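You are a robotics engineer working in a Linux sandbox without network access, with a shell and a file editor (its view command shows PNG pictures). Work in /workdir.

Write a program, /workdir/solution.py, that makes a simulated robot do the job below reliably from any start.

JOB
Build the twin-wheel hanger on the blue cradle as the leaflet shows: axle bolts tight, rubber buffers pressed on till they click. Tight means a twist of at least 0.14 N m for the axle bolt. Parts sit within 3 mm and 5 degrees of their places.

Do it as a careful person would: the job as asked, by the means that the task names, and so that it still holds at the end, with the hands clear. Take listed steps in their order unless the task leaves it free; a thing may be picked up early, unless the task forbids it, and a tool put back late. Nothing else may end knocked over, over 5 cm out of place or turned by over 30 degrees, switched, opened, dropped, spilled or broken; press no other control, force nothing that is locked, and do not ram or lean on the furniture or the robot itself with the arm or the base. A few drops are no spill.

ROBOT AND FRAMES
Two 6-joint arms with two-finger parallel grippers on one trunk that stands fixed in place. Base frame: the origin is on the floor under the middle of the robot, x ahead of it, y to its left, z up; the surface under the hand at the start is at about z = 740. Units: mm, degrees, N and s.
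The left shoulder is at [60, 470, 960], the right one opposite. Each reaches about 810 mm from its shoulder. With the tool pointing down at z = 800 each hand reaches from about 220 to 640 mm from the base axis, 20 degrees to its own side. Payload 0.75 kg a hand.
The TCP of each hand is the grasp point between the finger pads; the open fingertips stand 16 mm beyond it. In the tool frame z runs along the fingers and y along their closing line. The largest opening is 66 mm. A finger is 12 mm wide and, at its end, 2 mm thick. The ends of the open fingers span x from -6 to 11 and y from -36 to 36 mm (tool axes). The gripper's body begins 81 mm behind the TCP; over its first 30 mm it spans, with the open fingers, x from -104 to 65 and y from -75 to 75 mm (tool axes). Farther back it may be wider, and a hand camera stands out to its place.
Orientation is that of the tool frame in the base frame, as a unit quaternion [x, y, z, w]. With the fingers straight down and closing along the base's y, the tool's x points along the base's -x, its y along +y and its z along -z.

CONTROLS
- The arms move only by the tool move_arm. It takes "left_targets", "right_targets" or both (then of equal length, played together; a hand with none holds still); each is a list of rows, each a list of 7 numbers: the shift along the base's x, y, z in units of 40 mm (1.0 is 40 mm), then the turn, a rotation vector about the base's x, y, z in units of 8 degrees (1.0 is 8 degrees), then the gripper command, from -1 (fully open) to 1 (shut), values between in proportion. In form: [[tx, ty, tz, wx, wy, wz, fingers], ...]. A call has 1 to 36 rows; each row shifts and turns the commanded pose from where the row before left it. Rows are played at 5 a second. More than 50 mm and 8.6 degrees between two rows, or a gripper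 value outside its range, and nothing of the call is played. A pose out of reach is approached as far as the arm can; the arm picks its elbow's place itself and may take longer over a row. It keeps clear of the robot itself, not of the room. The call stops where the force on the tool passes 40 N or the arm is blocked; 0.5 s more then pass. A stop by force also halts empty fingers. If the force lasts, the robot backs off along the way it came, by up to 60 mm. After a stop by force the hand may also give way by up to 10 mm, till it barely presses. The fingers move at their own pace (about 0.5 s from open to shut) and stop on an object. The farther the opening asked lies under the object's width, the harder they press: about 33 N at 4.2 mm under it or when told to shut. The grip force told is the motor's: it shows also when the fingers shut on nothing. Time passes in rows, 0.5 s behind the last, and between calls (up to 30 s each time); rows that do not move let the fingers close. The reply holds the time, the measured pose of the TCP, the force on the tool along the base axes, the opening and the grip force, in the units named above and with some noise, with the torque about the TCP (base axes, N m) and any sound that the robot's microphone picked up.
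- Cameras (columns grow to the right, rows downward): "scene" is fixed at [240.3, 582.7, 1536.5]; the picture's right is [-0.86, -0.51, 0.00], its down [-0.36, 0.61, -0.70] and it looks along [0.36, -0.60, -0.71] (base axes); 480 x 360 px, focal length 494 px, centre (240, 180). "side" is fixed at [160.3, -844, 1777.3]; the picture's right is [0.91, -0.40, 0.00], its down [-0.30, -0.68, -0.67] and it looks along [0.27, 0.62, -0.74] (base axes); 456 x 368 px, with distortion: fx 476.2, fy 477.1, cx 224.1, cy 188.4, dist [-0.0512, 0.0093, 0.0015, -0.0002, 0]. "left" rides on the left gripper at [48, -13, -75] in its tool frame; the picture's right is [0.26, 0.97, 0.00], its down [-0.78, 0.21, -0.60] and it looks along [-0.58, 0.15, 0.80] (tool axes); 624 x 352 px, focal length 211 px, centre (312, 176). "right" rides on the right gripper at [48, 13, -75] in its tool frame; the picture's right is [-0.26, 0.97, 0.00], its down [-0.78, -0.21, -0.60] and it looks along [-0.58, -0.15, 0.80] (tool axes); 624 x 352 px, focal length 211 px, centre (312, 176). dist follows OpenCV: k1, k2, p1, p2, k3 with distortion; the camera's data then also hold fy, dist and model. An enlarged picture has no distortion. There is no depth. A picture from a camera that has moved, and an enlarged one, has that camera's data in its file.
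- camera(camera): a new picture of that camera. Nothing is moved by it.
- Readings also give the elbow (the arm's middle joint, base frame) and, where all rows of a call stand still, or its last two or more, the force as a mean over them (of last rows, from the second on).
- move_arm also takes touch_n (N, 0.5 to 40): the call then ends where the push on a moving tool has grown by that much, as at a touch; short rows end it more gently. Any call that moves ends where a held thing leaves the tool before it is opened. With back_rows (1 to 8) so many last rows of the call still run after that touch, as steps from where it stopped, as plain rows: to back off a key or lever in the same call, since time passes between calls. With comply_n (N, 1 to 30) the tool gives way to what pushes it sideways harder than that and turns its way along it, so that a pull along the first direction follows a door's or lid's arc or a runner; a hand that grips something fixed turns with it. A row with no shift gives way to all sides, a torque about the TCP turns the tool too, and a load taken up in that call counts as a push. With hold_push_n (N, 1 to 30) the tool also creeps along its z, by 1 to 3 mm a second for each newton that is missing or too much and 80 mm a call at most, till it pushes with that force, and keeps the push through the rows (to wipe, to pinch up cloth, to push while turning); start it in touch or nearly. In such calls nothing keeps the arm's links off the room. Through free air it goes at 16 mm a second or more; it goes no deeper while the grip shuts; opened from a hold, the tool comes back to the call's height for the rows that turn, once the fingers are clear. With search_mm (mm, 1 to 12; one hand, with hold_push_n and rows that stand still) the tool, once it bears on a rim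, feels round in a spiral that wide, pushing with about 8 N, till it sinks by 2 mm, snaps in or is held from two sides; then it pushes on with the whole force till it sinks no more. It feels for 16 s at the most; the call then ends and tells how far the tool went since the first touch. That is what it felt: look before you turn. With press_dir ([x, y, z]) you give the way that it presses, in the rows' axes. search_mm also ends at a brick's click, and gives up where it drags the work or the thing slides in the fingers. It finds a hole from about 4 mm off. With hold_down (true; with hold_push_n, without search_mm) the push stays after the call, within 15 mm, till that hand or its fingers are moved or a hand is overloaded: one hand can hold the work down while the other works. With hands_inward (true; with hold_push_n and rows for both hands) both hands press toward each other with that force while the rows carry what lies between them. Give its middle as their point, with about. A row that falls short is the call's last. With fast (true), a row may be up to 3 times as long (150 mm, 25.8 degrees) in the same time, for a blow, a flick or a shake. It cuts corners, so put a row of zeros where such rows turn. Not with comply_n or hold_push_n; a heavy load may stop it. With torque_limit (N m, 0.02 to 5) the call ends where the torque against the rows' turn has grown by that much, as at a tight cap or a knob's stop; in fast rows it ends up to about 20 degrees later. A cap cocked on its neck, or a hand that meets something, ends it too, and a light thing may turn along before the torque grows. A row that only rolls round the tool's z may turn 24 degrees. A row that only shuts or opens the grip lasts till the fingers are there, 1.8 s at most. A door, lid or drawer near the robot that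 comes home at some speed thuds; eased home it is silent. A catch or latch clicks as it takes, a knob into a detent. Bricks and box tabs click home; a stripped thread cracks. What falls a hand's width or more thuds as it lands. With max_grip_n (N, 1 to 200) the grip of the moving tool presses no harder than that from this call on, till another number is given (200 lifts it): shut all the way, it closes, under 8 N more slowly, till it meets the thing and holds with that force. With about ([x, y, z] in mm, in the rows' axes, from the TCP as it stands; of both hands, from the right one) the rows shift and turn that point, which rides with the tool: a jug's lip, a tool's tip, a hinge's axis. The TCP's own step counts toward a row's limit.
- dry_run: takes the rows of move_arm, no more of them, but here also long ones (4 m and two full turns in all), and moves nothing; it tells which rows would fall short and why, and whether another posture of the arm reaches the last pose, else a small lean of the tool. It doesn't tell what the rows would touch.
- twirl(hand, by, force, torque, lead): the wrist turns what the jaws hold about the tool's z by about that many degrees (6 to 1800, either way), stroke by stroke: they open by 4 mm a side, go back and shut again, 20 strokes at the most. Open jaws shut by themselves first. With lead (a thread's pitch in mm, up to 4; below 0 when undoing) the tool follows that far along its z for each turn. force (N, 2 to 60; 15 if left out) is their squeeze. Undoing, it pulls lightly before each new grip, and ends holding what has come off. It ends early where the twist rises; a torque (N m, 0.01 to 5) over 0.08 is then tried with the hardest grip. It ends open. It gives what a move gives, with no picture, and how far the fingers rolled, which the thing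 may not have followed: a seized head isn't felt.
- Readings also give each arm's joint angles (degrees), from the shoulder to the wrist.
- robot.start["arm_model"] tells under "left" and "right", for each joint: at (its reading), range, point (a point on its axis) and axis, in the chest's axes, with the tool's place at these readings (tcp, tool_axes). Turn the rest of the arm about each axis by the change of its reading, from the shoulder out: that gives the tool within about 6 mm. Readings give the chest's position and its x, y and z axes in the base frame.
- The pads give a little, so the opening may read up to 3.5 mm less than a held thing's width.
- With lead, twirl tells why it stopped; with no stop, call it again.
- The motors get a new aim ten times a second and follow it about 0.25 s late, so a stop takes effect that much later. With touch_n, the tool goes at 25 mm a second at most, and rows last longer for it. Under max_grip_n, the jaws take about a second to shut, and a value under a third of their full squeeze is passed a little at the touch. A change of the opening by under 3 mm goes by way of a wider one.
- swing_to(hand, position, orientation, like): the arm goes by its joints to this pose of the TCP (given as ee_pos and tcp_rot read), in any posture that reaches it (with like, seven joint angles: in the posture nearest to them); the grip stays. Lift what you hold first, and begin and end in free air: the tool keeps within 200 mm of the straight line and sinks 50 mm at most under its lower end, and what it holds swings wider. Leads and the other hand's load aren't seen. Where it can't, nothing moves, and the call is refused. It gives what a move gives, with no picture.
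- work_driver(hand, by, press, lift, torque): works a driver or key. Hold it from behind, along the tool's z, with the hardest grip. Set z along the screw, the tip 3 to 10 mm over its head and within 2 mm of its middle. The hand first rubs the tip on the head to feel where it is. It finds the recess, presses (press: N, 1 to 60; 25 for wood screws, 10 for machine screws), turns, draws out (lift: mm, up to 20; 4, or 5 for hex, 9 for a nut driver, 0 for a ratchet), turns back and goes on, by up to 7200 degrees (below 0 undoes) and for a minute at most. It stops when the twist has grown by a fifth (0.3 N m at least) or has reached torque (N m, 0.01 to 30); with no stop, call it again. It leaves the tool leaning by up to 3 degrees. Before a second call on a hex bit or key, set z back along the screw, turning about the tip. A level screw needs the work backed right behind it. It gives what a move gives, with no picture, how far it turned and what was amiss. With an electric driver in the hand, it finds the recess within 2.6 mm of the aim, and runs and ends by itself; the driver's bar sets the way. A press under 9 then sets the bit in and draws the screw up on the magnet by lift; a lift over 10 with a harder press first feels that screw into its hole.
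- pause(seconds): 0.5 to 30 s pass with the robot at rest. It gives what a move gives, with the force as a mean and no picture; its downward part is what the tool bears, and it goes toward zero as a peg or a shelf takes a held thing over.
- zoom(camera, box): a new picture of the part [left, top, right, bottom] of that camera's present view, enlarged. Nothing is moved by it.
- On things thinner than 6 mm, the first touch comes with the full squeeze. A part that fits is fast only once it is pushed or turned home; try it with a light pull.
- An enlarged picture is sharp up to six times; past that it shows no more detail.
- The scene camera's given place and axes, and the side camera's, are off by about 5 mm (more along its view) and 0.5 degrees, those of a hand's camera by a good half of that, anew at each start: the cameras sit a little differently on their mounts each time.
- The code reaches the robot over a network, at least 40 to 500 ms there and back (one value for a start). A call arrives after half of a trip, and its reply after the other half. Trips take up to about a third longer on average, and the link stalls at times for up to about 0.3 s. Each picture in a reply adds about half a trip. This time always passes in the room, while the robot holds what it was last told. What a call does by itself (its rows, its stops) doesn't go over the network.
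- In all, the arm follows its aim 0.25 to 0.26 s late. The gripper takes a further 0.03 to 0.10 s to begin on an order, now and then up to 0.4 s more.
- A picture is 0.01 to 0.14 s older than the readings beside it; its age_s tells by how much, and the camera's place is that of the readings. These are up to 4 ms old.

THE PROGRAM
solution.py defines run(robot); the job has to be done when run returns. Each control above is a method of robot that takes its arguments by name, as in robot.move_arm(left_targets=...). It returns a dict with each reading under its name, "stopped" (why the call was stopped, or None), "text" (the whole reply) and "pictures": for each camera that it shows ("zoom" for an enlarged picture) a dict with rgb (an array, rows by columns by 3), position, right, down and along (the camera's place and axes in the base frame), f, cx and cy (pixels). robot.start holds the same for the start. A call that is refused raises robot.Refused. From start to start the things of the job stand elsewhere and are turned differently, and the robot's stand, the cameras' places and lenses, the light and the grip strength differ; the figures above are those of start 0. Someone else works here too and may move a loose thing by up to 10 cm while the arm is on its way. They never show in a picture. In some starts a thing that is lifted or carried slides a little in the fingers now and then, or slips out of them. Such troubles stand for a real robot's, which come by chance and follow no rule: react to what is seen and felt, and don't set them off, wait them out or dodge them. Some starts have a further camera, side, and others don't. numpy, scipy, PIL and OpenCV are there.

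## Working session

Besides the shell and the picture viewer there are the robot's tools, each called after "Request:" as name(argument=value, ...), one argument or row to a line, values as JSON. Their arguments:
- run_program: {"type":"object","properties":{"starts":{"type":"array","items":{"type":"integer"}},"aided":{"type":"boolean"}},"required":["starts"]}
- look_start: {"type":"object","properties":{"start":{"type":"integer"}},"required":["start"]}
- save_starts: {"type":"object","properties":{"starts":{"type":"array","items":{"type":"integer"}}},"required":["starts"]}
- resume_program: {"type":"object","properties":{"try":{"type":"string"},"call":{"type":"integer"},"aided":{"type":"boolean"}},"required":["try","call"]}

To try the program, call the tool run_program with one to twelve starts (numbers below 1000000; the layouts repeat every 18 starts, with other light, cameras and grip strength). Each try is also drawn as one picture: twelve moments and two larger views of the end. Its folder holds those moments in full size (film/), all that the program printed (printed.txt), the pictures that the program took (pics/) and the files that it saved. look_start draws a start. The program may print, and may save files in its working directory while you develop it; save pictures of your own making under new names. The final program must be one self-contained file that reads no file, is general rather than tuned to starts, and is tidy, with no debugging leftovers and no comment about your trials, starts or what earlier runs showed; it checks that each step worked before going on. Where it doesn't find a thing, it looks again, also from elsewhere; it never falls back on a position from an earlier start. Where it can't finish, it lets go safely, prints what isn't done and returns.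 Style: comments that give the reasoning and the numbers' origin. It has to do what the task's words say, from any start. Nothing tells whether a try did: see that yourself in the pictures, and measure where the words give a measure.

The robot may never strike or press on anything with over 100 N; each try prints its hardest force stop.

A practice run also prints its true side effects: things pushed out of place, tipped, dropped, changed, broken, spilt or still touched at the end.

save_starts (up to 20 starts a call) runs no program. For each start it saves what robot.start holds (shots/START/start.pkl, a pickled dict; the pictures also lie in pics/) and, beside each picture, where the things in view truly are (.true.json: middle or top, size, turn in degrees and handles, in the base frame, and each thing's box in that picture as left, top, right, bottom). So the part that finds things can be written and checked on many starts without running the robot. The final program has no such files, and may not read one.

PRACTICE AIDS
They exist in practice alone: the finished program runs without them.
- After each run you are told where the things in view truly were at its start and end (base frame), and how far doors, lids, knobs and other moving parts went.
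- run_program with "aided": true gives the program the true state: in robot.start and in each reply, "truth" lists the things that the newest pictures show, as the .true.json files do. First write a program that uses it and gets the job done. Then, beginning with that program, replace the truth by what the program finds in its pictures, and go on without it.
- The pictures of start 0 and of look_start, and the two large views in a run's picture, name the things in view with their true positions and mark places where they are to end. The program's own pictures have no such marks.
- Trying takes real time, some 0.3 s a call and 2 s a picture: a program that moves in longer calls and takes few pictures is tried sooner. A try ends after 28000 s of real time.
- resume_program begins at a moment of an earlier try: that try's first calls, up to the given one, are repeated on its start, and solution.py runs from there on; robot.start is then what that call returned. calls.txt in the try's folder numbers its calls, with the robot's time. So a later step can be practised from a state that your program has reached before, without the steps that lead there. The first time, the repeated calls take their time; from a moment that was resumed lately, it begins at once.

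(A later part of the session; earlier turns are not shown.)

```bash
cd /workdir; ls; ls src dev runs; wc -l src/*.py; cat src/a_math.py src/b_shapes.py
```

```text
dev
pics
runs
shots
solution.py
src
start0
dev:
an1.py
an10.py
an11.py
an12.py
an13.py
an2.py
an3.py
an4.py
an5.py
an6.py
an7.py
an8.py
an9.py
build.py
calib.py
e1.py
err.pkl
err1.py
err2.py
fing.py
g.py
geo.py
geo2.py
geo3.py
kin.py
lay.py
layouts.pkl
lib.py
m.png
m2.png
mont.py
mounts.pkl
x.py

runs:
002_start0
003_start0
004_start0
005_start0
005_start18
005_start36
006_start0
006_start18
007_start0
007_start18
007_start36
008_start0
009_start0
010_start0
010_start1
010_start2
010_start3
010_start4
010_start5
010_start6
010_start7
010_start8
011_start9

src:
a_math.py
b_shapes.py
c_vision.py
d_things.py
e_arm.py
   82 src/a_math.py
  148 src/b_shapes.py
  238 src/c_vision.py
   91 src/d_things.py
  251 src/e_arm.py
  810 total
from itertools import product

import cv2
import numpy as np
from scipy.spatial import ConvexHull
from scipy.spatial.transform import Rotation


# ----------------------------------------------------------------------------------------------
# Poses (4 x 4 matrices, mm and degrees)
# ----------------------------------------------------------------------------------------------

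UP = np.array([0.0, 0.0, 1.0])
RAD = np.pi / 180
norm = np.linalg.norm


def unit(v):
    v = np.asarray(v, float)
    return v / np.maximum(norm(v, axis=-1, keepdims=True), 1e-12)


def rot(v):
    return Rotation.from_rotvec(np.array(v, float), degrees=True).as_matrix()


def rotvec(R):
    return Rotation.from_matrix(np.array(R)).as_rotvec(degrees=True)


def rx(a):
    c, s = np.cos(a * RAD), np.sin(a * RAD)
    return np.array([[1, 0, 0], [0, c, -s], [0, s, c]])


def ry(a):
    c, s = np.cos(a * RAD), np.sin(a * RAD)
    return np.array([[c, 0, s], [0, 1, 0], [-s, 0, c]])


def rz(a):
    c, s = np.cos(a * RAD), np.sin(a * RAD)
    return np.array([[c, -s, 0], [s, c, 0], [0, 0, 1]])


def pose(p=(0, 0, 0), R=None):
    T = np.eye(4)
    T[:3, 3] = p
    if R is not None:
        T[:3, :3] = R
    return T


def inv(T):
    return pose(-T[:3, :3].T @ T[:3, 3], T[:3, :3].T)


def app(T, X):
    return np.asarray(X, float) @ T[:3, :3].T + T[:3, 3]


def about(point, R):
    """The motion that turns everything by R about a point."""
    point = np.asarray(point, float)
    return pose(point - R @ point, R)


def wrap(a, period=360.0):
    return (a + period / 2) % period - period / 2


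def heading(v):
    return np.degrees(np.arctan2(v[1], v[0]))


def angle(a, b):
    return np.degrees(np.arccos(np.clip(unit(a) @ unit(b), -1, 1)))


def turn_onto(a, b):
    """The shortest rotation that takes direction a to direction b."""
    return rot(unit(np.cross(a, b)) * angle(a, b))


# ----------------------------------------------------------------------------------------------
# Shapes: each gives its outline as seen from an eye, where rays hit it and how far points are from it
# ----------------------------------------------------------------------------------------------

# Typical colours. Only the direction of the contrast between two of them is used.
COLOURS = dict(bench=(150, 152, 150), blue=(95, 135, 175), wood=(225, 190, 140), dark=(55, 55, 58),
               brass=(150, 108, 20), red=(175, 45, 40), white=(245, 238, 220), zinc=(205, 205, 208),
               steel=(150, 150, 150), black=(18, 18, 17), hole=(30, 27, 22))
MATERIAL = {name: i for i, name in enumerate(COLOURS)}


def along(a, b, step):
    """Points spread along a straight edge, clear of its corners, with their direction."""
    n = max(1, int(norm(b - a) / step))
    s = (np.arange(n)[:, None] + 0.5) / n
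    return a + s * (b - a), np.tile(unit(b - a), (n, 1))


def circle(centre, radius, step):
    a = np.linspace(0, 2 * np.pi, max(12, int(2 * np.pi * radius / step)), endpoint=False)
    out = np.c_[np.cos(a), np.sin(a), 0 * a]
    return centre + radius * out, np.cross(UP, out), out


class Hull:
    """The convex solid round some corners. With creases, edges between two seen faces count too."""

    def __init__(self, corners, material, creases=False):
        self.corners, self.material, self.creases = np.array(corners, float), MATERIAL[material], creases
        hull = ConvexHull(self.corners)
        planes, face = np.unique(hull.equations.round(5) + 0.0, axis=0, return_inverse=True)
        self.normals, self.offsets, face = planes[:, :3], -planes[:, 3], face.ravel()
        self.edges = []
        for i, triangle in enumerate(hull.simplices):
            for k, j in enumerate(hull.neighbors[i]):
                if face[i] < face[j]:
                    a, b = self.corners[np.delete(triangle, k)]
                    forward = np.cross(b - a, self.corners[triangle[k]] - a) @ self.normals[face[i]] > 0
                    self.edges.append((*((a, b) if forward else (b, a)), face[i], face[j]))

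    def outline(self, eye, step):
        """Edges run anticlockwise round the faces that are turned to the eye."""
        front = self.normals @ eye > self.offsets
        return [along(*((a, b) if front[f] else (b, a)), step) for a, b, f, g in self.edges
                if front[f] != front[g] or (self.creases and front[f])]

    def hit(self, eye, rays):
        slope = rays @ self.normals.T
        t = (self.offsets - self.normals @ eye) / np.where(abs(slope) < 1e-9, 1e-9, slope)
        enter = np.where(slope < 0, t, -np.inf).max(1)
        leave = np.where(slope >= 0, t, np.inf).min(1)
        return np.where((enter < leave) & (enter > 0), enter, np.inf)

    def gap(self, X):
        return (X @ self.normals.T - self.offsets).max(1)


def box(x0, x1, y0, y1, z0, z1, material, creases=False):
    return Hull(list(product((x0, x1), (y0, y1), (z0, z1))), material, creases)


class Cylinder:
    """An upright cylinder; ends tells which of its two rims are sharp enough to be measured."""

    def __init__(self, x, y, radius, z0, z1, material, ends=(True, True), creases=False):
        self.centre, self.radius, self.z0, self.z1 = np.array([x, y, 0.0]), radius, z0, z1
        self.material, self.ends, self.creases = MATERIAL[material], ends, creases

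    def outline(self, eye, step):
        edges = []
        for z, sign, sharp in ((self.z0, -1, self.ends[0]), (self.z1, 1, self.ends[1])):
            X, T, out = circle(self.centre + z * UP, self.radius, step)
            wall, face = ((eye - X) * out).sum(1) > 0, sign * (eye[2] - z) > 0
            keep = ((wall != face) | (self.creases and face)) & sharp
            edges.append((X[keep], T[keep] * (sign if face else -sign)))
        d = (eye - self.centre)[:2]
        if norm(d) > 1.3 * self.radius:
            for sign in (1, -1):
                p = self.centre + rz(heading(d) + sign * np.degrees(np.arccos(self.radius / norm(d))))[:, 0] * self.radius
                edges.append(along(*[p + self.z0 * UP, p + self.z1 * UP][::sign], step))
        return edges

    def hit(self, eye, rays):
        o = (eye - self.centre)[:2]
        a, b = np.maximum((rays[:, :2] ** 2).sum(1), 1e-12), rays[:, :2] @ o
        disc = b * b - a * (o @ o - self.radius ** 2)
        root = np.sqrt(np.maximum(disc, 0))
        tz = (np.array([self.z0, self.z1]) - eye[2]) / np.where(abs(rays[:, 2:]) < 1e-9, 1e-9, rays[:, 2:])
        enter, leave = np.maximum((-b - root) / a, tz.min(1)), np.minimum((-b + root) / a, tz.max(1))
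        return np.where((disc > 0) & (enter < leave) & (enter > 0), enter, np.inf)

    def gap(self, X):
        return np.maximum(norm(X[:, :2] - self.centre[:2], axis=1) - self.radius, np.maximum(self.z0 - X[:, 2], X[:, 2] - self.z1))


class Spot:
    """A round mark on a top face, such as the mouth of a hole."""

    def __init__(self, x, y, radius, z, material):
        self.centre, self.radius, self.material = np.array([x, y, z + 0.02]), radius, MATERIAL[material]

    def outline(self, eye, step):
        return [circle(self.centre, self.radius, step)[:2]] if eye[2] > self.centre[2] else []

    def hit(self, eye, rays):
        t = (self.centre[2] - eye[2]) / np.minimum(rays[:, 2], -1e-9)
        inside = norm(eye[:2] + t[:, None] * rays[:, :2] - self.centre[:2], axis=1) < self.radius
        return np.where(inside & (t > 0), t, np.inf)

    def gap(self, X):
        return norm(X - self.centre, axis=1)


class Body:
    """A rigid thing: shapes to be measured, further ones that only hide things, and a pose."""

    def __init__(self, name, shapes, hiding=(), T=None):
        self.name, self.shapes, self.hiding, self.T = name, list(shapes), list(hiding), T
        self.held = False

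    @property
    def p(self):
        return self.T[:3, 3]

    def outline(self, eye, step):
        local = app(inv(self.T), eye)
        found = [(X, D, np.full(len(X), i)) for i, s in enumerate(self.shapes) for X, D in s.outline(local, step)]
        X, D, index = (np.concatenate(part) for part in zip(*found, (np.zeros((0, 3)), np.zeros((0, 3)), np.zeros(0, int))))
        return app(self.T, X), D @ self.T[:3, :3].T, index

    def gap(self, X):
        """How far the nearest of these points is outside the body (a lower bound; below 0 inside)."""
        local = app(inv(self.T), X)
        return min(shape.gap(local).min() for shape in self.shapes + self.hiding)


def cast(bodies, eye, rays):
    """Distance and material of what each unit ray meets first (the bench if nothing else)."""
    depth, material = np.full(len(rays), np.inf), np.full(len(rays), MATERIAL['bench'])
    for body in bodies:
        local, local_rays = app(inv(body.T), eye), rays @ body.T[:3, :3]
        for shape in body.shapes + body.hiding:
            t = shape.hit(local, local_rays)
            material[t < depth] = shape.material
            depth = np.minimum(depth, t)
    return depth, material
```

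```bash
cd /workdir; cat src/c_vision.py src/d_things.py
```

```text
# ----------------------------------------------------------------------------------------------
# Pictures, and fitting the outlines of known shapes to the edges in them
# ----------------------------------------------------------------------------------------------

def tones(rgb):
    """Log brightness and two log colour ratios: their steps don't change with light or colour cast."""
    r, g, b = np.moveaxis(np.log(np.asarray(rgb, np.float32) + 14), -1, 0)
    return np.stack([(r + 2 * g + b) / 4, 1.4 * (r - b), 1.4 * (r + b - 2 * g)], -1)


def contrast_table():
    """For each inner and outer material the direction of the step across their edge; 0 if unknown."""
    t = tones(list(COLOURS.values())) * [0.5, 1, 1]
    table = unit(t[None] - t[:, None])
    steel = MATERIAL['steel']
    for other, name in enumerate(COLOURS):
        if name in ('blue', 'wood', 'brass', 'red'):
            table[steel, other, 0] = table[other, steel, 0] = 0
        elif name not in ('black', 'hole'):       # bright steel mirrors both light and dark
            table[steel, other] = table[other, steel] = 0
    return unit(table)


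CONTRAST = contrast_table()


class Picture:
    def __init__(self, data):
        self.rgb = np.ascontiguousarray(data['rgb'])
        self.f, self.centre = data['f'], np.array([data['cx'], data['cy']])
        self.size = np.array(self.rgb.shape[1::-1])
        u, _, vt = np.linalg.svd(np.array([data['right'], data['down'], data['along']], float).T)
        self.read = pose(data['position'], u @ vt)      # the camera's pose as the motors tell it
        self.tones = tones(cv2.GaussianBlur(self.rgb.astype(np.float32), (0, 0), 0.7))
        self.blocked = np.zeros(self.rgb.shape[:2], np.uint8)

    def project(self, X):
        return X[..., :2] / np.maximum(X[..., 2:], 1e-3) * self.f + self.centre

    def rays(self, uv):
        n = (np.asarray(uv, float) - self.centre) / self.f
        return unit(np.concatenate([n, np.ones_like(n[..., :1])], -1))

    def sample(self, image, uv):
        uv = (uv - 0.5).astype(np.float32)
        return cv2.remap(image, uv[..., 0], uv[..., 1], cv2.INTER_LINEAR, borderMode=cv2.BORDER_REPLICATE)

    def shows(self, uv, margin=3, over_fingers=False):
        inside = ((uv > margin) & (uv < self.size - margin)).all(-1)
        col, row = np.moveaxis(np.clip(uv, 0, self.size - 1).astype(int), -1, 0)
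        return inside & (over_fingers | (self.blocked[row, col] == 0))


class View:
    """Pictures that one camera took at rest. T is the best guess of that camera's true pose."""

    def __init__(self, picture, T):
        self.pictures, self.T, self.read = [picture], T, picture.read
        self.fingers = []       # posed in the camera's frame

    @property
    def p(self):
        return self.T[:3, 3]

    def camera(self, picture):
        return self.T @ inv(self.read) @ picture.read

    def mask_fingers(self, picture):
        step = 4
        uv = np.stack(np.meshgrid(*[np.arange(step / 2, n, step) for n in picture.size]), -1)
        depth, _ = cast(self.fingers, np.zeros(3), picture.rays(uv.reshape(-1, 2)))
        mask = cv2.resize(np.isfinite(depth).reshape(uv.shape[:2]).astype(np.uint8), picture.rgb.shape[1::-1],
                          interpolation=cv2.INTER_NEAREST)
        picture.blocked = cv2.dilate(mask, np.ones((2 * step + 1, 2 * step + 1), np.uint8))

    def project(self, X, picture=None):
        picture = picture or self.pictures[0]
        return picture.project(app(inv(self.camera(picture)), X))

    def on_plane(self, uv, z, picture=None):
        picture = picture or self.pictures[0]
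        C = self.camera(picture)
        rays = picture.rays(uv) @ C[:3, :3].T
        return C[:3, 3] + rays * ((z - C[2, 3]) / np.minimum(rays[..., 2], -1e-3))[..., None]


class Edges:
    """The visible outline points of one body in one picture."""

    def __init__(self, view, picture, body, scene, spacing=5.0):
        self.view, self.picture, self.body = view, picture, body
        C = view.camera(picture)
        eye = C[:3, 3]
        X, D, index = body.outline(eye, float(np.clip(spacing * norm(body.p - eye) / picture.f, 0.5, 6)))
        Xc = app(inv(C), X)
        uv = picture.project(Xc)
        keep = (Xc[:, 2] > 15) & picture.shows(uv, 3, body.held)
        X, D, Xc, uv, index = X[keep], D[keep], Xc[keep], uv[keep], index[keep]
        run = unit(picture.project(Xc + 0.1 * D @ C[:3, :3]) - uv)
        normal = np.c_[-run[:, 1], run[:, 0]]
        # A ray just inside and one just outside the edge tell if it is hidden, and what lies behind it.
        distance = norm(Xc, axis=1)
        side = normal * (0.15 * picture.f / distance)[:, None]
        fingers = [Body(f.name, f.shapes, f.hiding, view.T @ f.T) for f in view.fingers if body.held]
        depth, material = cast([body] + [b for b in scene if b is not body] + fingers, eye,
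                               picture.rays(np.r_[uv - side, uv + side]) @ C[:3, :3].T)
        (inside, outside), (inner, outer) = depth.reshape(2, -1), material.reshape(2, -1)
        own = np.array([s.material for s in body.shapes])[index]
        creases = np.array([getattr(s, 'creases', False) for s in body.shapes])[index]
        keep = (np.minimum(inside, outside) > distance - 1.5) & (inner == own) & ((outer != own) | creases)
        self.X, self.uv, self.normal, self.index = X[keep], uv[keep], normal[keep], index[keep]
        self.local = app(inv(body.T), self.X)
        self.contrast = CONTRAST[own[keep], outer[keep]]

    def __len__(self):
        return len(self.X)

    def profile(self, reach):
        """Strength of an edge of the expected kind at each pixel step across the outline."""
        steps = np.arange(-reach - 1, reach + 2.0)
        uv = self.uv[:, None] + steps[:, None] * self.normal[:, None]
        run = np.c_[self.normal[:, 1], -self.normal[:, 0]][:, None]
        values = sum(self.picture.sample(self.picture.tones, uv + k * run) for k in (-1.3, 0, 1.3)) / 3
        slope = (values[:, 2:] - values[:, :-2]) / 2
        strength = np.where(self.contrast.any(1)[:, None], (slope * self.contrast[:, None]).sum(2), abs(slope[..., 0]))
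        return np.maximum(strength, 0) * self.picture.shows(uv[:, 1:-1], 1, self.body.held)

    def jacobian(self, freedom):
        """Pixels across the outline for each unit of the freedom's six shifts and turns."""
        sign = sum(1 if thing is self.body else -1 if thing is self.view else 0 for thing in freedom.things)
        if sign == 0:
            return np.zeros((len(self), 6))
        C = self.view.camera(self.picture)
        Xc = app(inv(C), self.X)
        g = np.c_[self.normal, -(self.normal * Xc[:, :2]).sum(1) / Xc[:, 2]] * self.picture.f / Xc[:, 2:] @ C[:3, :3].T
        F = freedom.frame
        return sign * np.c_[g @ F[:3, :3], np.cross(self.X - F[:3, 3], g) @ F[:3, :3] * RAD]


class Freedom:
    """Bodies or views that may move as one: by about sigma (3 shifts, 3 turns) in a frame's axes."""

    def __init__(self, things, sigma, frame=None):
        self.things = things if isinstance(things, list) else [things]
        self.sigma = np.maximum(np.array(sigma, float), 1e-4)
        self.frame = pose(self.things[0].p) if frame is None else frame.copy()
        self.moved, self.spread = np.zeros(6), self.sigma

    def move(self, step):
        shift = self.frame[:3, :3] @ step[:3]
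        motion = pose(shift) @ about(self.frame[:3, 3], rot(self.frame[:3, :3] @ step[3:]))
        for thing in self.things:
            thing.T = motion @ thing.T
        self.frame[:3, 3] += shift
        self.moved = self.moved + step


FAINT, CLEAR = 0.012, 0.05      # edge strengths (log units a pixel): above the grain, and beyond doubt


def peaks(strength):
    """Local maxima of the profiles: their places to a fraction of a pixel, and how clear each is."""
    left, mid, right = strength[:, :-2], strength[:, 1:-1], strength[:, 2:]
    is_peak = (mid > left) & (mid >= right) & (mid > FAINT)
    place = np.arange(mid.shape[1]) - mid.shape[1] // 2 + 0.5 * (left - right) / np.minimum(left - 2 * mid + right, -1e-9) * is_peak
    return place, is_peak * mid / (mid + CLEAR)


def search(edges, freedoms, reach):
    """Cross-entropy search for the move that lays the most outline on edges, far from the first guess."""
    sigma = np.concatenate([f.sigma for f in freedoms])
    moved = np.concatenate([f.moved for f in freedoms]) / sigma
    J = np.vstack([np.hstack([e.jacobian(f) for f in freedoms]) for e in edges]) * sigma
    strength = np.vstack([e.profile(reach) for e in edges])
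    thin = slice(None, None, len(J) // 300 + 1)
    J, strength = J[thin].astype(np.float32), strength[thin]
    strength = np.pad(strength ** 2 / (strength ** 2 + CLEAR ** 2), ((0, 0), (1, 1))).astype(np.float32)
    rng, rows = np.random.default_rng(0), np.arange(len(J))
    draws = rng.normal(size=(3000, len(sigma))) - moved
    draws[0] = 0
    for slack in np.geomspace(max(reach / 8, 1.5), 1.0, 7):
        width = 2 * int(slack / 2) + 1
        wide = cv2.GaussianBlur(cv2.dilate(strength, np.ones((1, width))), (2 * int(2 * slack) + 1, 1), slack * 0.7)
        columns = np.clip(np.rint(draws.astype(np.float32) @ J.T) + reach + 1, 0, 2 * reach + 2).astype(int)
        score = wide[rows, columns].mean(1) - 0.003 * ((draws + moved) ** 2).sum(1)
        best = draws[np.argsort(-score)[:30]]
        # New draws round the best ones, scattered so that the outline moves by about the slack.
        scatter = np.linalg.cholesky(np.linalg.inv(J.T @ J / len(J) / (0.6 * slack) ** 2 + 6 * np.eye(len(sigma))))
        draws = np.r_[best, best[rng.integers(0, 30, 900)] + rng.normal(size=(900, len(sigma))) @ scatter.T]
    for i, f in enumerate(freedoms):
        f.move((best[0] * sigma)[6 * i:6 * i + 6])


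def fit(views, bodies, freedoms, scene=(), coarse=True):
    """Moves the freedoms till the bodies' outlines lie on the pictures' edges.

    Returns, for each body, the share of its visible outline that was found and the number of points."""
    views = views if isinstance(views, list) else [views]
    scene = list(dict.fromkeys([*bodies, *scene]))
    sigma = np.concatenate([f.sigma for f in freedoms])

    def outlines():
        found = [Edges(v, p, b, scene) for v in views for p in v.pictures for b in bodies]
        return [e for e in found if len(e)]

    for scale in (2.5, 0.8) if coarse else ():
        edges = outlines()
        if edges:
            spread = np.concatenate([norm(np.hstack([e.jacobian(f) for f in freedoms]) * sigma, axis=1) for e in edges])
            search(edges, freedoms, int(np.clip(scale * np.percentile(spread, 80), 5, 90)))
    result = {b: (0.0, 0) for b in bodies}
    for gate in (5.0, 3.0, 2.0):
        edges = outlines()
        if not edges:
            break
        J = np.vstack([np.hstack([e.jacobian(f) for f in freedoms]) for e in edges]) * sigma
        place, clear = peaks(np.vstack([e.profile(8) for e in edges]))
        moved = np.concatenate([f.moved for f in freedoms]) / sigma
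        step, rows = np.zeros(len(sigma)), np.arange(len(J))
        for _ in range(6):
            miss = place - (J @ step)[:, None]
            weight = clear * np.maximum(1 - (miss / gate) ** 2, 0) ** 2
            pick = weight.argmax(1)
            # Neighbouring points share their errors, so each counts as if it were 1.5 pixels unsure.
            w = weight[rows, pick] / 1.5 ** 2
            H = J.T @ (J * w[:, None]) + np.eye(len(sigma))
            step = np.linalg.solve(H, J.T @ (w * place[rows, pick]) - moved)
        spread = np.sqrt(np.diag(np.linalg.inv(H))) * sigma
        for i, f in enumerate(freedoms):
            f.move((step * sigma)[6 * i:6 * i + 6])
            f.spread = spread[6 * i:6 * i + 6]
        good = (abs(miss[rows, pick]) < 1.3) & (clear[rows, pick] > 0.25)
        owner = np.concatenate([np.full(len(e), bodies.index(e.body)) for e in edges])
        result = {b: (float(good[owner == i].sum() / max((owner == i).sum(), 1)), int((owner == i).sum()))
                  for i, b in enumerate(bodies)}
    return result


# ----------------------------------------------------------------------------------------------
# The things of the job. Sizes were measured in enlarged pictures; each origin is on the underside.
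# ----------------------------------------------------------------------------------------------

BENCH = 740.0
CRADLE_TOP = 14.0
PINS, PIN_TOP = (-25.0, -67.2), 9.0         # x on the cradle; height over its top
FRAME_SEAT = pose([45.0, 0, CRADLE_TOP])    # the frame's origin (middle of its crossbar) on the cradle
PLATE, FORK_UNDER, FORK_TOP, STUD_TOP = 4.0, 23.4, 27.2, 15.5
AXLE_Y, STUD_Y = 50.0, 108.5
SIDES = dict(left=1, right=-1)


def make_cradle():
    z = CRADLE_TOP
    shapes = [box(-90, 89, -122, 122, 0, z, 'blue')]
    shapes += [box(-40, 21, s * 21.5, s * 79.6, z, z + PLATE, 'wood') for s in (1, -1)]
    shapes += [Cylinder(x, 0, 3.4, z + PIN_TOP - 0.1, z + PIN_TOP, 'steel', (False, True)) for x in PINS]
    return Body('cradle', shapes, [Cylinder(x, 0, 4.8, z, z + PIN_TOP - 3, 'steel') for x in PINS])


def make_frame():
    shapes = [box(-22, 22, -118, 118, 0, PLATE, 'dark'), box(-130, -22, -18, 18, 0, PLATE, 'dark')]
    shapes += [Spot(x - FRAME_SEAT[0, 3], 0, 5.35, PLATE, 'steel') for x in PINS]
    for s in (1, -1):
        y0, y1 = s * AXLE_Y - 13, s * AXLE_Y + 13
        shapes += [box(-13, 33, y0, y1, FORK_UNDER, FORK_TOP, 'dark', True), box(29, 33, y0, y1, 0, FORK_UNDER, 'dark'),
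                   box(22, 29, y0, y1, 0, PLATE, 'dark'), Spot(0, s * AXLE_Y, 7.1, FORK_TOP, 'steel'),
                   Spot(0, s * AXLE_Y, 3.85, PLATE, 'hole'), Cylinder(0, s * STUD_Y, 3, PLATE, STUD_TOP, 'steel')]
    return Body('frame', shapes)


# Where the small parts stand on their board: x along it and the height of their undersides.
ON_BOARD, BOARD_ROWS = dict(bush=(25, 20), washer=(-25, 29), buffer=(-75, 20)), (26, -26)


def make_board():
    shapes = [box(-100, 100, -52, 52, 0, 20, 'wood')] + [Spot(75, y, 4.1, 20, 'hole') for y in BOARD_ROWS]
    x, z = ON_BOARD['washer']
    return Body('board', shapes, [Cylinder(x, y, 9, 20, z, 'wood') for y in BOARD_ROWS])


def hexagon(across_flats, z):
    return [(*rz(60 * k)[:2, 0] * across_flats / 2 / np.cos(30 * RAD), z) for k in range(6)]


class Part(Body):
    """A round part, upright when its z points up. The fingers hold it at the height grip, where it is
    width wide, and reach below under that height."""

    def __init__(self, name):
        if name == 'wheel':         # the upper lip of the grooved rim
            self.height, self.grip, self.width, self.below = 18.0, 16.5, 56.0, 10.0
            shapes = [Cylinder(0, 0, 28, 15, 18, 'white', (False, True)), Cylinder(0, 0, 28, 0, 3, 'white', (True, False))]
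            hiding = [Cylinder(0, 0, 24, 3, 15, 'white')]
        elif name == 'bush':        # the flange
            self.height, self.grip, self.width, self.below = 27.0, 25.5, 22.0, 6.0
            shapes = [Cylinder(0, 0, 11, 24, 27, 'brass', creases=True), Cylinder(0, 0, 5.8, 0, 24, 'brass'), Spot(0, 0, 4.2, 27, 'hole')]
            hiding = []
        elif name == 'washer':
            self.height, self.grip, self.width, self.below = 2.0, 1.0, 22.0, 3.0
            shapes, hiding = [Cylinder(0, 0, 11, 0, 2, 'zinc'), Spot(0, 0, 4.3, 2, 'hole')], []
        elif name == 'bolt':        # the head, across its corners
            self.height, self.grip, self.width, self.below = 42.0, 36.0, 22.0, 4.0
            shapes = [Hull(hexagon(19, 30.5) + hexagon(19, 41.2), 'steel', True), Cylinder(0, 0, 4, 0.6, 30.5, 'steel', (False, False)),
                      Cylinder(0, 0, 3.5, 0, 0.6, 'steel', (True, False))]
            hiding = []
        else:
            self.height, self.grip, self.width, self.below = 19.0, 13.0, 18.0, 6.0
            shapes = [Cylinder(0, 0, 9, 0, 17.5, 'red', (True, False)), Cylinder(0, 0, 7.5, 17.5, 19, 'red', (False, True))]
            hiding = []
        super().__init__(name, shapes, hiding)

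    @property
    def middle(self):
        return app(self.T, [0, 0, self.height / 2])


# Cross-sections of a finger in the tool's frame: z, then x from and to, and y from and to, counted from
# half the opening. The first two span its wedge, whose inner face falls back by 4.6 degrees.
TIP_Z, TIP_X = 16.0, (-2.2, 7.7)
FINGER_WEDGE = [(TIP_Z, *TIP_X, 0.15, 1.8), (-58, -25.7, 23.3, 6.15, 31.8)]
FINGER_ROOT = [(-40, -21, 21, 4, 26), (-47, -23, 27, 4, 28), (-53, -25, 30, 4, 30), (-80, -25, 30, 4, 38)]


def make_fingers(opening, tool):
    def hull(sections, side):
        return Hull([(x, side * y, z) for z, x0, x1, y0, y1 in sections for x in (x0, x1) for y in (y0, y1)], 'black')
    return [Body('finger', [hull(FINGER_WEDGE, s)], [hull(FINGER_ROOT, s)], tool @ pose([0, s * opening / 2, 0])) for s in (1, -1)]
```

```bash
cd /workdir; cat src/e_arm.py; cat dev/x.py; cat dev/lib.py; cat dev/build.py
```

```text
# ----------------------------------------------------------------------------------------------
# The arms
# ----------------------------------------------------------------------------------------------

# Links as in robot.start["arm_model"]. The upper arm has a kink of 59.55 mm.
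UPPER_ARM, KINK, FOREARM, HAND = np.hypot(300, 59.55), np.degrees(np.arctan2(59.55, 300)), 300.0, 199.75
# The joints' ranges less a margin for their lag; the wrist keeps clear of its singular, straight pose.
LOWEST, HIGHEST = np.array([-150, -80, 28, -165, 12, -165]), np.array([150, 66.5, 165, 165, 120, 165])
SOFTNESS = np.array([0.3, 0.21, 0.16, 0.7, 0.58, 5.5])      # degrees for each N m, from pressing on the bench
FULLY_OPEN = 66.0


def chain(q):
    """A point on each joint's axis, the axes and the tool's pose, all from the shoulder."""
    waist = rz(q[0])
    forearm = waist @ ry(q[1] + q[2])
    rolled = forearm @ rz(q[3])
    R = rolled @ ry(q[4]) @ rz(q[5])
    elbow = UPPER_ARM * (waist @ ry(q[1] + KINK))[:, 2]
    wrist = elbow + FOREARM * forearm[:, 2]
    return (np.array([0 * UP, 0 * UP, elbow, wrist, wrist, wrist]),
            np.array([UP, waist[:, 1], waist[:, 1], forearm[:, 2], rolled[:, 1], R[:, 2]]), pose(wrist + HAND * R[:, 2], R))


def jacobian(q, point=(0, 0, 0)):
    """The shift (mm) of a point in the tool's frame and the tool's turn, for each degree of each joint."""
    points, axes, T = chain(q)
    return np.r_[np.cross(axes, app(T, point) - points).T * RAD, axes.T]


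def joints_for(T):
    """The elbow-up joint angles for a tool pose given from the shoulder; out of reach the arm is straight."""
    wrist = T[:3, 3] - HAND * T[:3, 2]
    d, slope = norm(wrist), angle(UP, wrist)
    a, b = (np.degrees(np.arccos(np.clip((m * m + d * d - n * n) / (2 * m * d), -1, 1)))
            for m, n in ((UPPER_ARM, FOREARM), (FOREARM, UPPER_ARM)))
    M = (rz(heading(wrist)) @ ry(slope + b)).T @ T[:3, :3]
    return np.array([heading(wrist), slope - a - KINK, a + b + KINK, heading(M[:, 2]), angle(UP, M[:, 2]), heading([-M[2, 0], M[2, 1]])])


def tool_axes(azimuth, lean):
    """Fingers down, closing level, their tips swung by lean toward the azimuth; the camera is behind them."""
    return rz(azimuth) @ ry(180 - lean)


def pose_error(wanted, actual, point=(0, 0, 0)):
    return np.r_[app(wanted, point) - app(actual, point), rotvec(wanted[:3, :3] @ actual[:3, :3].T)]


class Trouble(Exception):
    """Something did not go as planned; the step may be tried again."""


class Arm:
    """One arm, moved by true poses.

    Two errors lie between a command and the truth. The joints lag behind their aims by their sag and by a
    band of friction: both are learnt from the readings (lag) and added to each command. The readings are
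    off by joint offsets, which the hand's camera measures (offsets, shift), and by a small rest that holds
    only near the last picture (local)."""

    def __init__(self, robot, side):
        self.robot, self.side = robot, side
        self.shoulder = np.round(robot.start['chest position']) + [60, 470 * SIDES[side], 0]
        self.offsets, self.shift, self.local, self.sightings = np.zeros(6), np.zeros(3), np.eye(4), []
        self.lag = np.r_[np.zeros(6), 0.22, 0.85, 0.36, 0.12, 0.05, 0.3]
        self.lag_doubt = np.diag(np.r_[0.1, 0.4, 0.4, 0.3, 0.3, 0.3, 0.08, 0.12, 0.12, 0.06, 0.04, 0.08]) ** 2
        self.way, self.opening, self.load = np.zeros(6), FULLY_OPEN, 0.0
        self.part = self.in_hand = self.aim = None
        self.take(robot.start)
        self.mount = inv(self.read) @ Picture(robot.start['pictures'][side]).read

    # ---- readings and the model ----

    def take(self, reply):
        self.read = pose(reply[self.side + '_ee_pos'], Rotation.from_quat(reply[self.side + '_tcp_rot']).as_matrix())
        self.q = joints_for(pose(-self.shoulder) @ self.read)
        self.width = reply[self.side + '_gripper_width']
        self.force = np.array(reply[self.side + '_wrist_force'])
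        self.moment = np.array(reply[self.side + '_moment'])
        self.text = reply['text']
        self.carry_along()

    def carry_along(self):
        if self.part:
            self.part.T = self.T @ self.in_hand

    def model(self, q):
        return pose(self.shoulder + self.shift) @ chain(q + self.offsets)[2]

    @property
    def T(self):
        return self.local @ self.model(self.q)

    def joints(self, T):
        return joints_for(pose(-self.shoulder - self.shift) @ inv(self.local) @ T) - self.offsets

    def sag(self, q, push=0.0):
        """How far the aims must lie from the joints to bear the arm and its load, and to push down (N)."""
        points, axes, T = chain(q)
        elbow, wrist = points[2], points[3]
        # Weights in N with their places and the number of joints that bear them.
        weights = ((6.0, elbow * 2 / 3, 2), (5.6, (elbow + wrist) / 2, 3), (7.5, app(T, [-20, 0, -100]), 6),
                   (self.load - push, app(T, [0, 0, 10]), 6))
        return SOFTNESS * sum(w / 1000 * (np.cross(p - points, UP) * axes).sum(1) * (np.arange(6) < n) for w, p, n in weights)

    def aim_for(self, q, push=0.0):
        return q + self.sag(q, push) + self.lag[:6] + self.way * self.lag[6:]

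    def learn_lag(self, travelled):
        """A Kalman step on the joints that were at an edge of their band. Aims jitter by 0.7 mm and 0.25 degrees."""
        self.lag_doubt[:6, :6] += np.diag([0.3, 1, 1, 1, 1, 1]) * 0.2 ** 2 * min(0.02 + travelled / 150, 1)
        use = (abs(self.way) == 1) | (np.arange(6) >= 3)
        to_joints = np.linalg.inv(jacobian(self.q))
        noise = to_joints @ np.diag([0.7] * 3 + [0.25] * 3) ** 2 @ to_joints.T + 0.07 ** 2 * np.eye(6)
        H = np.c_[np.eye(6), np.diag(self.way)][use]
        gain = self.lag_doubt @ H.T @ np.linalg.inv(H @ self.lag_doubt @ H.T + noise[use][:, use])
        self.lag += gain @ np.clip(self.aim - self.aim_for(self.q), -1, 1)[use]
        self.lag_doubt -= gain @ H @ self.lag_doubt

    # ---- commands ----

    def swing(self, q):
        """Goes to these joints by an absolute command; rows are relative, so this tells where the aim is."""
        aim = q + self.sag(q) + self.lag[:6]
        T = pose(self.shoulder) @ chain(aim)[2]
        like = np.insert(aim * ([-1, 1, 1, -1, 1, -1] if self.side == 'left' else 1), 2, 0)
        self.take(self.robot.swing_to(hand=self.side, position=T[:3, 3].tolist(), like=like.tolist(),
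                                      orientation=Rotation.from_matrix(T[:3, :3]).as_quat().tolist()))
        self.aim, self.way = aim, np.zeros(6)

    def play(self, aims, openings=None, **options):
        """Plays a row for each aim (more if it is too long for one)."""
        poses, rows = [chain(u)[2] for u in [self.aim, *aims]], []
        for a, b, opening in zip(poses, poses[1:], openings or [self.opening] * len(aims)):
            step = pose_error(b, a)
            n = int(max(norm(step[:3]) / 48, norm(step[3:]) / 8.4)) + 1
            rows += [[*(step[:3] / n / 40).tolist(), *(step[3:] / n / 8).tolist(), float(np.clip(1 - 2 * opening / FULLY_OPEN, -1, 1))]] * n
            self.opening = opening
        self.aim = aims[-1]
        for i in range(0, len(rows), 36):
            reply = self.robot.move_arm(**{self.side + '_targets': rows[i:i + 36]}, **options)
            self.take(reply)
            if reply['stopped']:
                self.aim = None
                raise Trouble(f"the {self.side} arm was stopped: {reply['stopped']}")

    def aims_along(self, path, push=0.0):
        """Aims that take the joints along a path; each is put at the edge of its band that it moves toward."""
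        aims, rest = [], self.q.copy()
        for q in path:
            moving = abs(q - rest) > 0.08
            self.way, rest = np.where(moving, np.sign(q - rest), self.way), np.where(moving, q, rest)
            aims.append(self.aim_for(q, push))
        return aims

    def follow(self, path, speed=40.0, learn=True, opening=None):
        """Along a path of joint angles at up to speed mm a row, easing out so that nothing overshoots."""
        path = np.array([self.q, *path])
        poses = [chain(q)[2] for q in path]
        steps = [pose_error(b, a) for a, b in zip(poses, poses[1:])]
        length = np.cumsum([0] + [max(norm(s[:3]), 5 * norm(s[3:]), 4.5 * abs(d).max(), 1e-6) for s, d in zip(steps, np.diff(path, axis=0))])
        marks, step = [length[-1]], min(speed, 5.0)
        while marks[0] > 1.3 * step:
            marks.insert(0, marks[0] - step)
            step = min(speed, 2.5 * step)
        self.opening = self.opening if opening is None else opening
        aims = self.aims_along(np.array([np.interp(marks, length, joint) for joint in path.T]).T)
        self.play(aims + aims[-1:] * int(length[-1] > 40))
        if learn:
            self.learn_lag(length[-1])

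    def line(self, goal, start=None):
        """Joint angles along the straight way to a pose."""
        start = self.T if start is None else start
        step = pose_error(goal, start)
        n = int(max(norm(step[:3]) / 10, norm(step[3:]) / 4)) + 1
        return [self.joints(pose(start[:3, 3] + step[:3] * s, rot(step[3:] * s) @ start[:3, :3])) for s in np.arange(1, n + 1) / n]

    def nudge(self, goal, point, push=0.0, learn=True):
        """One small step that brings a point of the tool to its goal. A big joint that would have to turn
        back, across its band, is left at rest where the others can do without it."""
        scale = np.array([0.2] * 3 + [1.0] * 3)
        A, error = jacobian(self.q, point) / scale[:, None], pose_error(goal, self.T, point) / scale
        best = None
        for rests in product((False, True), repeat=3):
            free = ~np.r_[rests, False, False, False]
            step = np.zeros(6)
            step[free] = np.linalg.solve(A[:, free].T @ A[:, free] + 0.1 * np.eye(free.sum()), A[:, free].T @ error)
            cost = ((A @ step - error) ** 2).sum() + 0.7 * (step * self.way < 0)[:3].sum()
            if best is None or cost < best[0]:
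                best = cost, step
        step = best[1]
        # A joint that is to rest is aimed a little inside its band, so that jitter doesn't carry it on.
        self.way = np.where(abs(step) > [0.01, 0.01, 0.01, 0.04, 0.04, 0.1], np.sign(step), 0.6 * np.sign(self.way))
        self.play([self.aim_for(self.q + step, push)])
        if learn:
            self.learn_lag(norm(error[:3] * scale[:3]))

    def settle(self, goal, point=(0, 0, TIP_Z), within=0.5, tries=6):
        for _ in range(tries):
            error = pose_error(goal, self.T, point)
            if norm(error[:2]) < within and abs(error[2]) < 2 * within and norm(error[3:]) < 1.5:
                break
            self.nudge(goal, point)

    def set_fingers(self, opening, **options):
        self.play([self.aim] * 2, [opening] * 2, **options)

    # ---- the hand's camera ----

    def look(self, *spots):
        """A picture, and an enlarged one of each spot (centre, radius)."""
        view = View(Picture(self.robot.camera(camera=self.side)['pictures'][self.side]), self.T @ self.mount)
        view.q, view.opening, view.fingers = self.q, self.width, make_fingers(self.width, inv(self.mount))
        view.mask_fingers(view.pictures[0])
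        for centre, radius in spots:
            self.enlarge(view, centre, radius)
        return view

    def enlarge(self, view, centre, radius):
        wide = view.pictures[0]
        depth = max(app(inv(view.T), centre)[2], 20)
        half = wide.size / 2 * np.clip(2.3 * radius * wide.f / depth / wide.size[1], 1 / 6, 0.8)     # sharp up to six times
        middle = np.clip(view.project(centre), half, wide.size - half)
        reply = self.robot.zoom(camera=self.side, box=np.r_[middle - half, middle + half].tolist())
        view.pictures.append(Picture(reply['pictures']['zoom']))
        view.mask_fingers(view.pictures[-1])

    def find_mount(self, views):
        """The camera sits some mm off its given place on the hand: the fingers in its pictures tell where."""
        fingers = make_fingers(views[0].opening, np.eye(4))
        pictures = [picture for view in views for picture in view.pictures]
        seen = [View(picture, self.mount.copy()) for picture in pictures]
        for finger in fingers:
            finger.held = True
        found = fit(seen, fingers, [Freedom(seen, [2.5, 2.5, 2.5, 0.25, 0.25, 0.25])])
        if min(share for share, _ in found.values()) < 0.5:
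            raise Trouble(f'the {self.side} fingers are not to be made out')
        self.mount = seen[0].T
        for view in views:
            view.T, view.fingers = self.model(view.q) @ self.mount, make_fingers(view.opening, inv(self.mount))
            for picture in view.pictures:
                view.mask_fingers(picture)

    def believe(self, view):
        """From here on the tool is taken to be where this view, after its fit, puts it."""
        self.local = view.T @ inv(self.mount) @ inv(self.model(view.q))
        self.carry_along()

import pickle,time
def run(robot):
  LOG=[]
  try:
    A=Arm(robot,'left'); A.swing(A.joints(pose([560,40,900],tool_axes(-42,25))))
    def mv(kind,u,n=1):
        A.play([A.aim+(u-A.aim)*(i+1)/n for i in range(n)]); LOG.append((kind,A.aim.copy(),A.q.copy()))
    d=np.array([.045,-.05,.1,.05,-.08,.05]); 
    for s,n in ((1,30),(.3,30),(3,16)):
        mv('pre',A.aim+d*25,5)
        for i in range(n): mv(f'm{s}',A.aim+d*s)
        for i in range(3): mv('zero',A.aim)
        d=-d
    for i in range(20): mv('rev',A.aim+np.array([0,0,0,0,.3,0])*(-1)**i)
    for i in range(12): mv('in2',A.aim+np.array([0,.4,0,0,0,0])*(-1)**(i+1))
    for i in range(12): mv('zero',A.aim)
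  finally:
    pickle.dump(LOG,open('log.pkl','wb'))
import glob as _g
for _f in sorted(_g.glob('/workdir/src/[a-y]_*.py')): exec(compile(open(_f).read(),_f,'exec'))
import json,pickle,glob,sys,time
np.set_printoptions(precision=2,suppress=True,linewidth=200)
def loadpic(png):
    d=json.load(open(png[:-4]+'.json')); d['rgb']=cv2.imread(png)[:,:,::-1].copy(); return d
def overlay(view,pic,bodies,scene=(),s=1):
    im=cv2.resize(pic.rgb,None,fx=s,fy=s,interpolation=cv2.INTER_CUBIC).copy()
    for b in bodies:
        e=Edges(view,pic,b,list(bodies)+list(scene))
        if not len(e): continue
        pl,cl=peaks(e.profile(3)); ok=((abs(pl)<1.3)&(cl>.25)).any(1)
        for (u,v),k in zip(e.uv*s,ok): cv2.circle(im,(int(u),int(v)),0 if s==1 else 1,(0,255,0) if k else (255,0,255),-1)
    return im
def sheet(ims,cols,out='/workdir/dev/m.png',scale=1):
    w=max(i.shape[1] for i in ims);h=max(i.shape[0] for i in ims)
    M=np.zeros(((len(ims)+cols-1)//cols*h,w*cols,3),np.uint8)
    for k,i in enumerate(ims): M[k//cols*h:k//cols*h+i.shape[0],k%cols*w:k%cols*w+i.shape[1]]=i
    if scale!=1: M=cv2.resize(M,None,fx=scale,fy=scale,interpolation=cv2.INTER_AREA)
    cv2.imwrite(out,M[:,:,::-1])
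import sys,glob
parts=[open(f).read() for f in sorted(glob.glob('/workdir/src/[a-z]_*.py'))]+[open('/workdir/dev/'+f).read() for f in sys.argv[1:]]
open('/workdir/solution.py','w').write(''.join(parts))
compile(''.join(parts),'s','exec')
```

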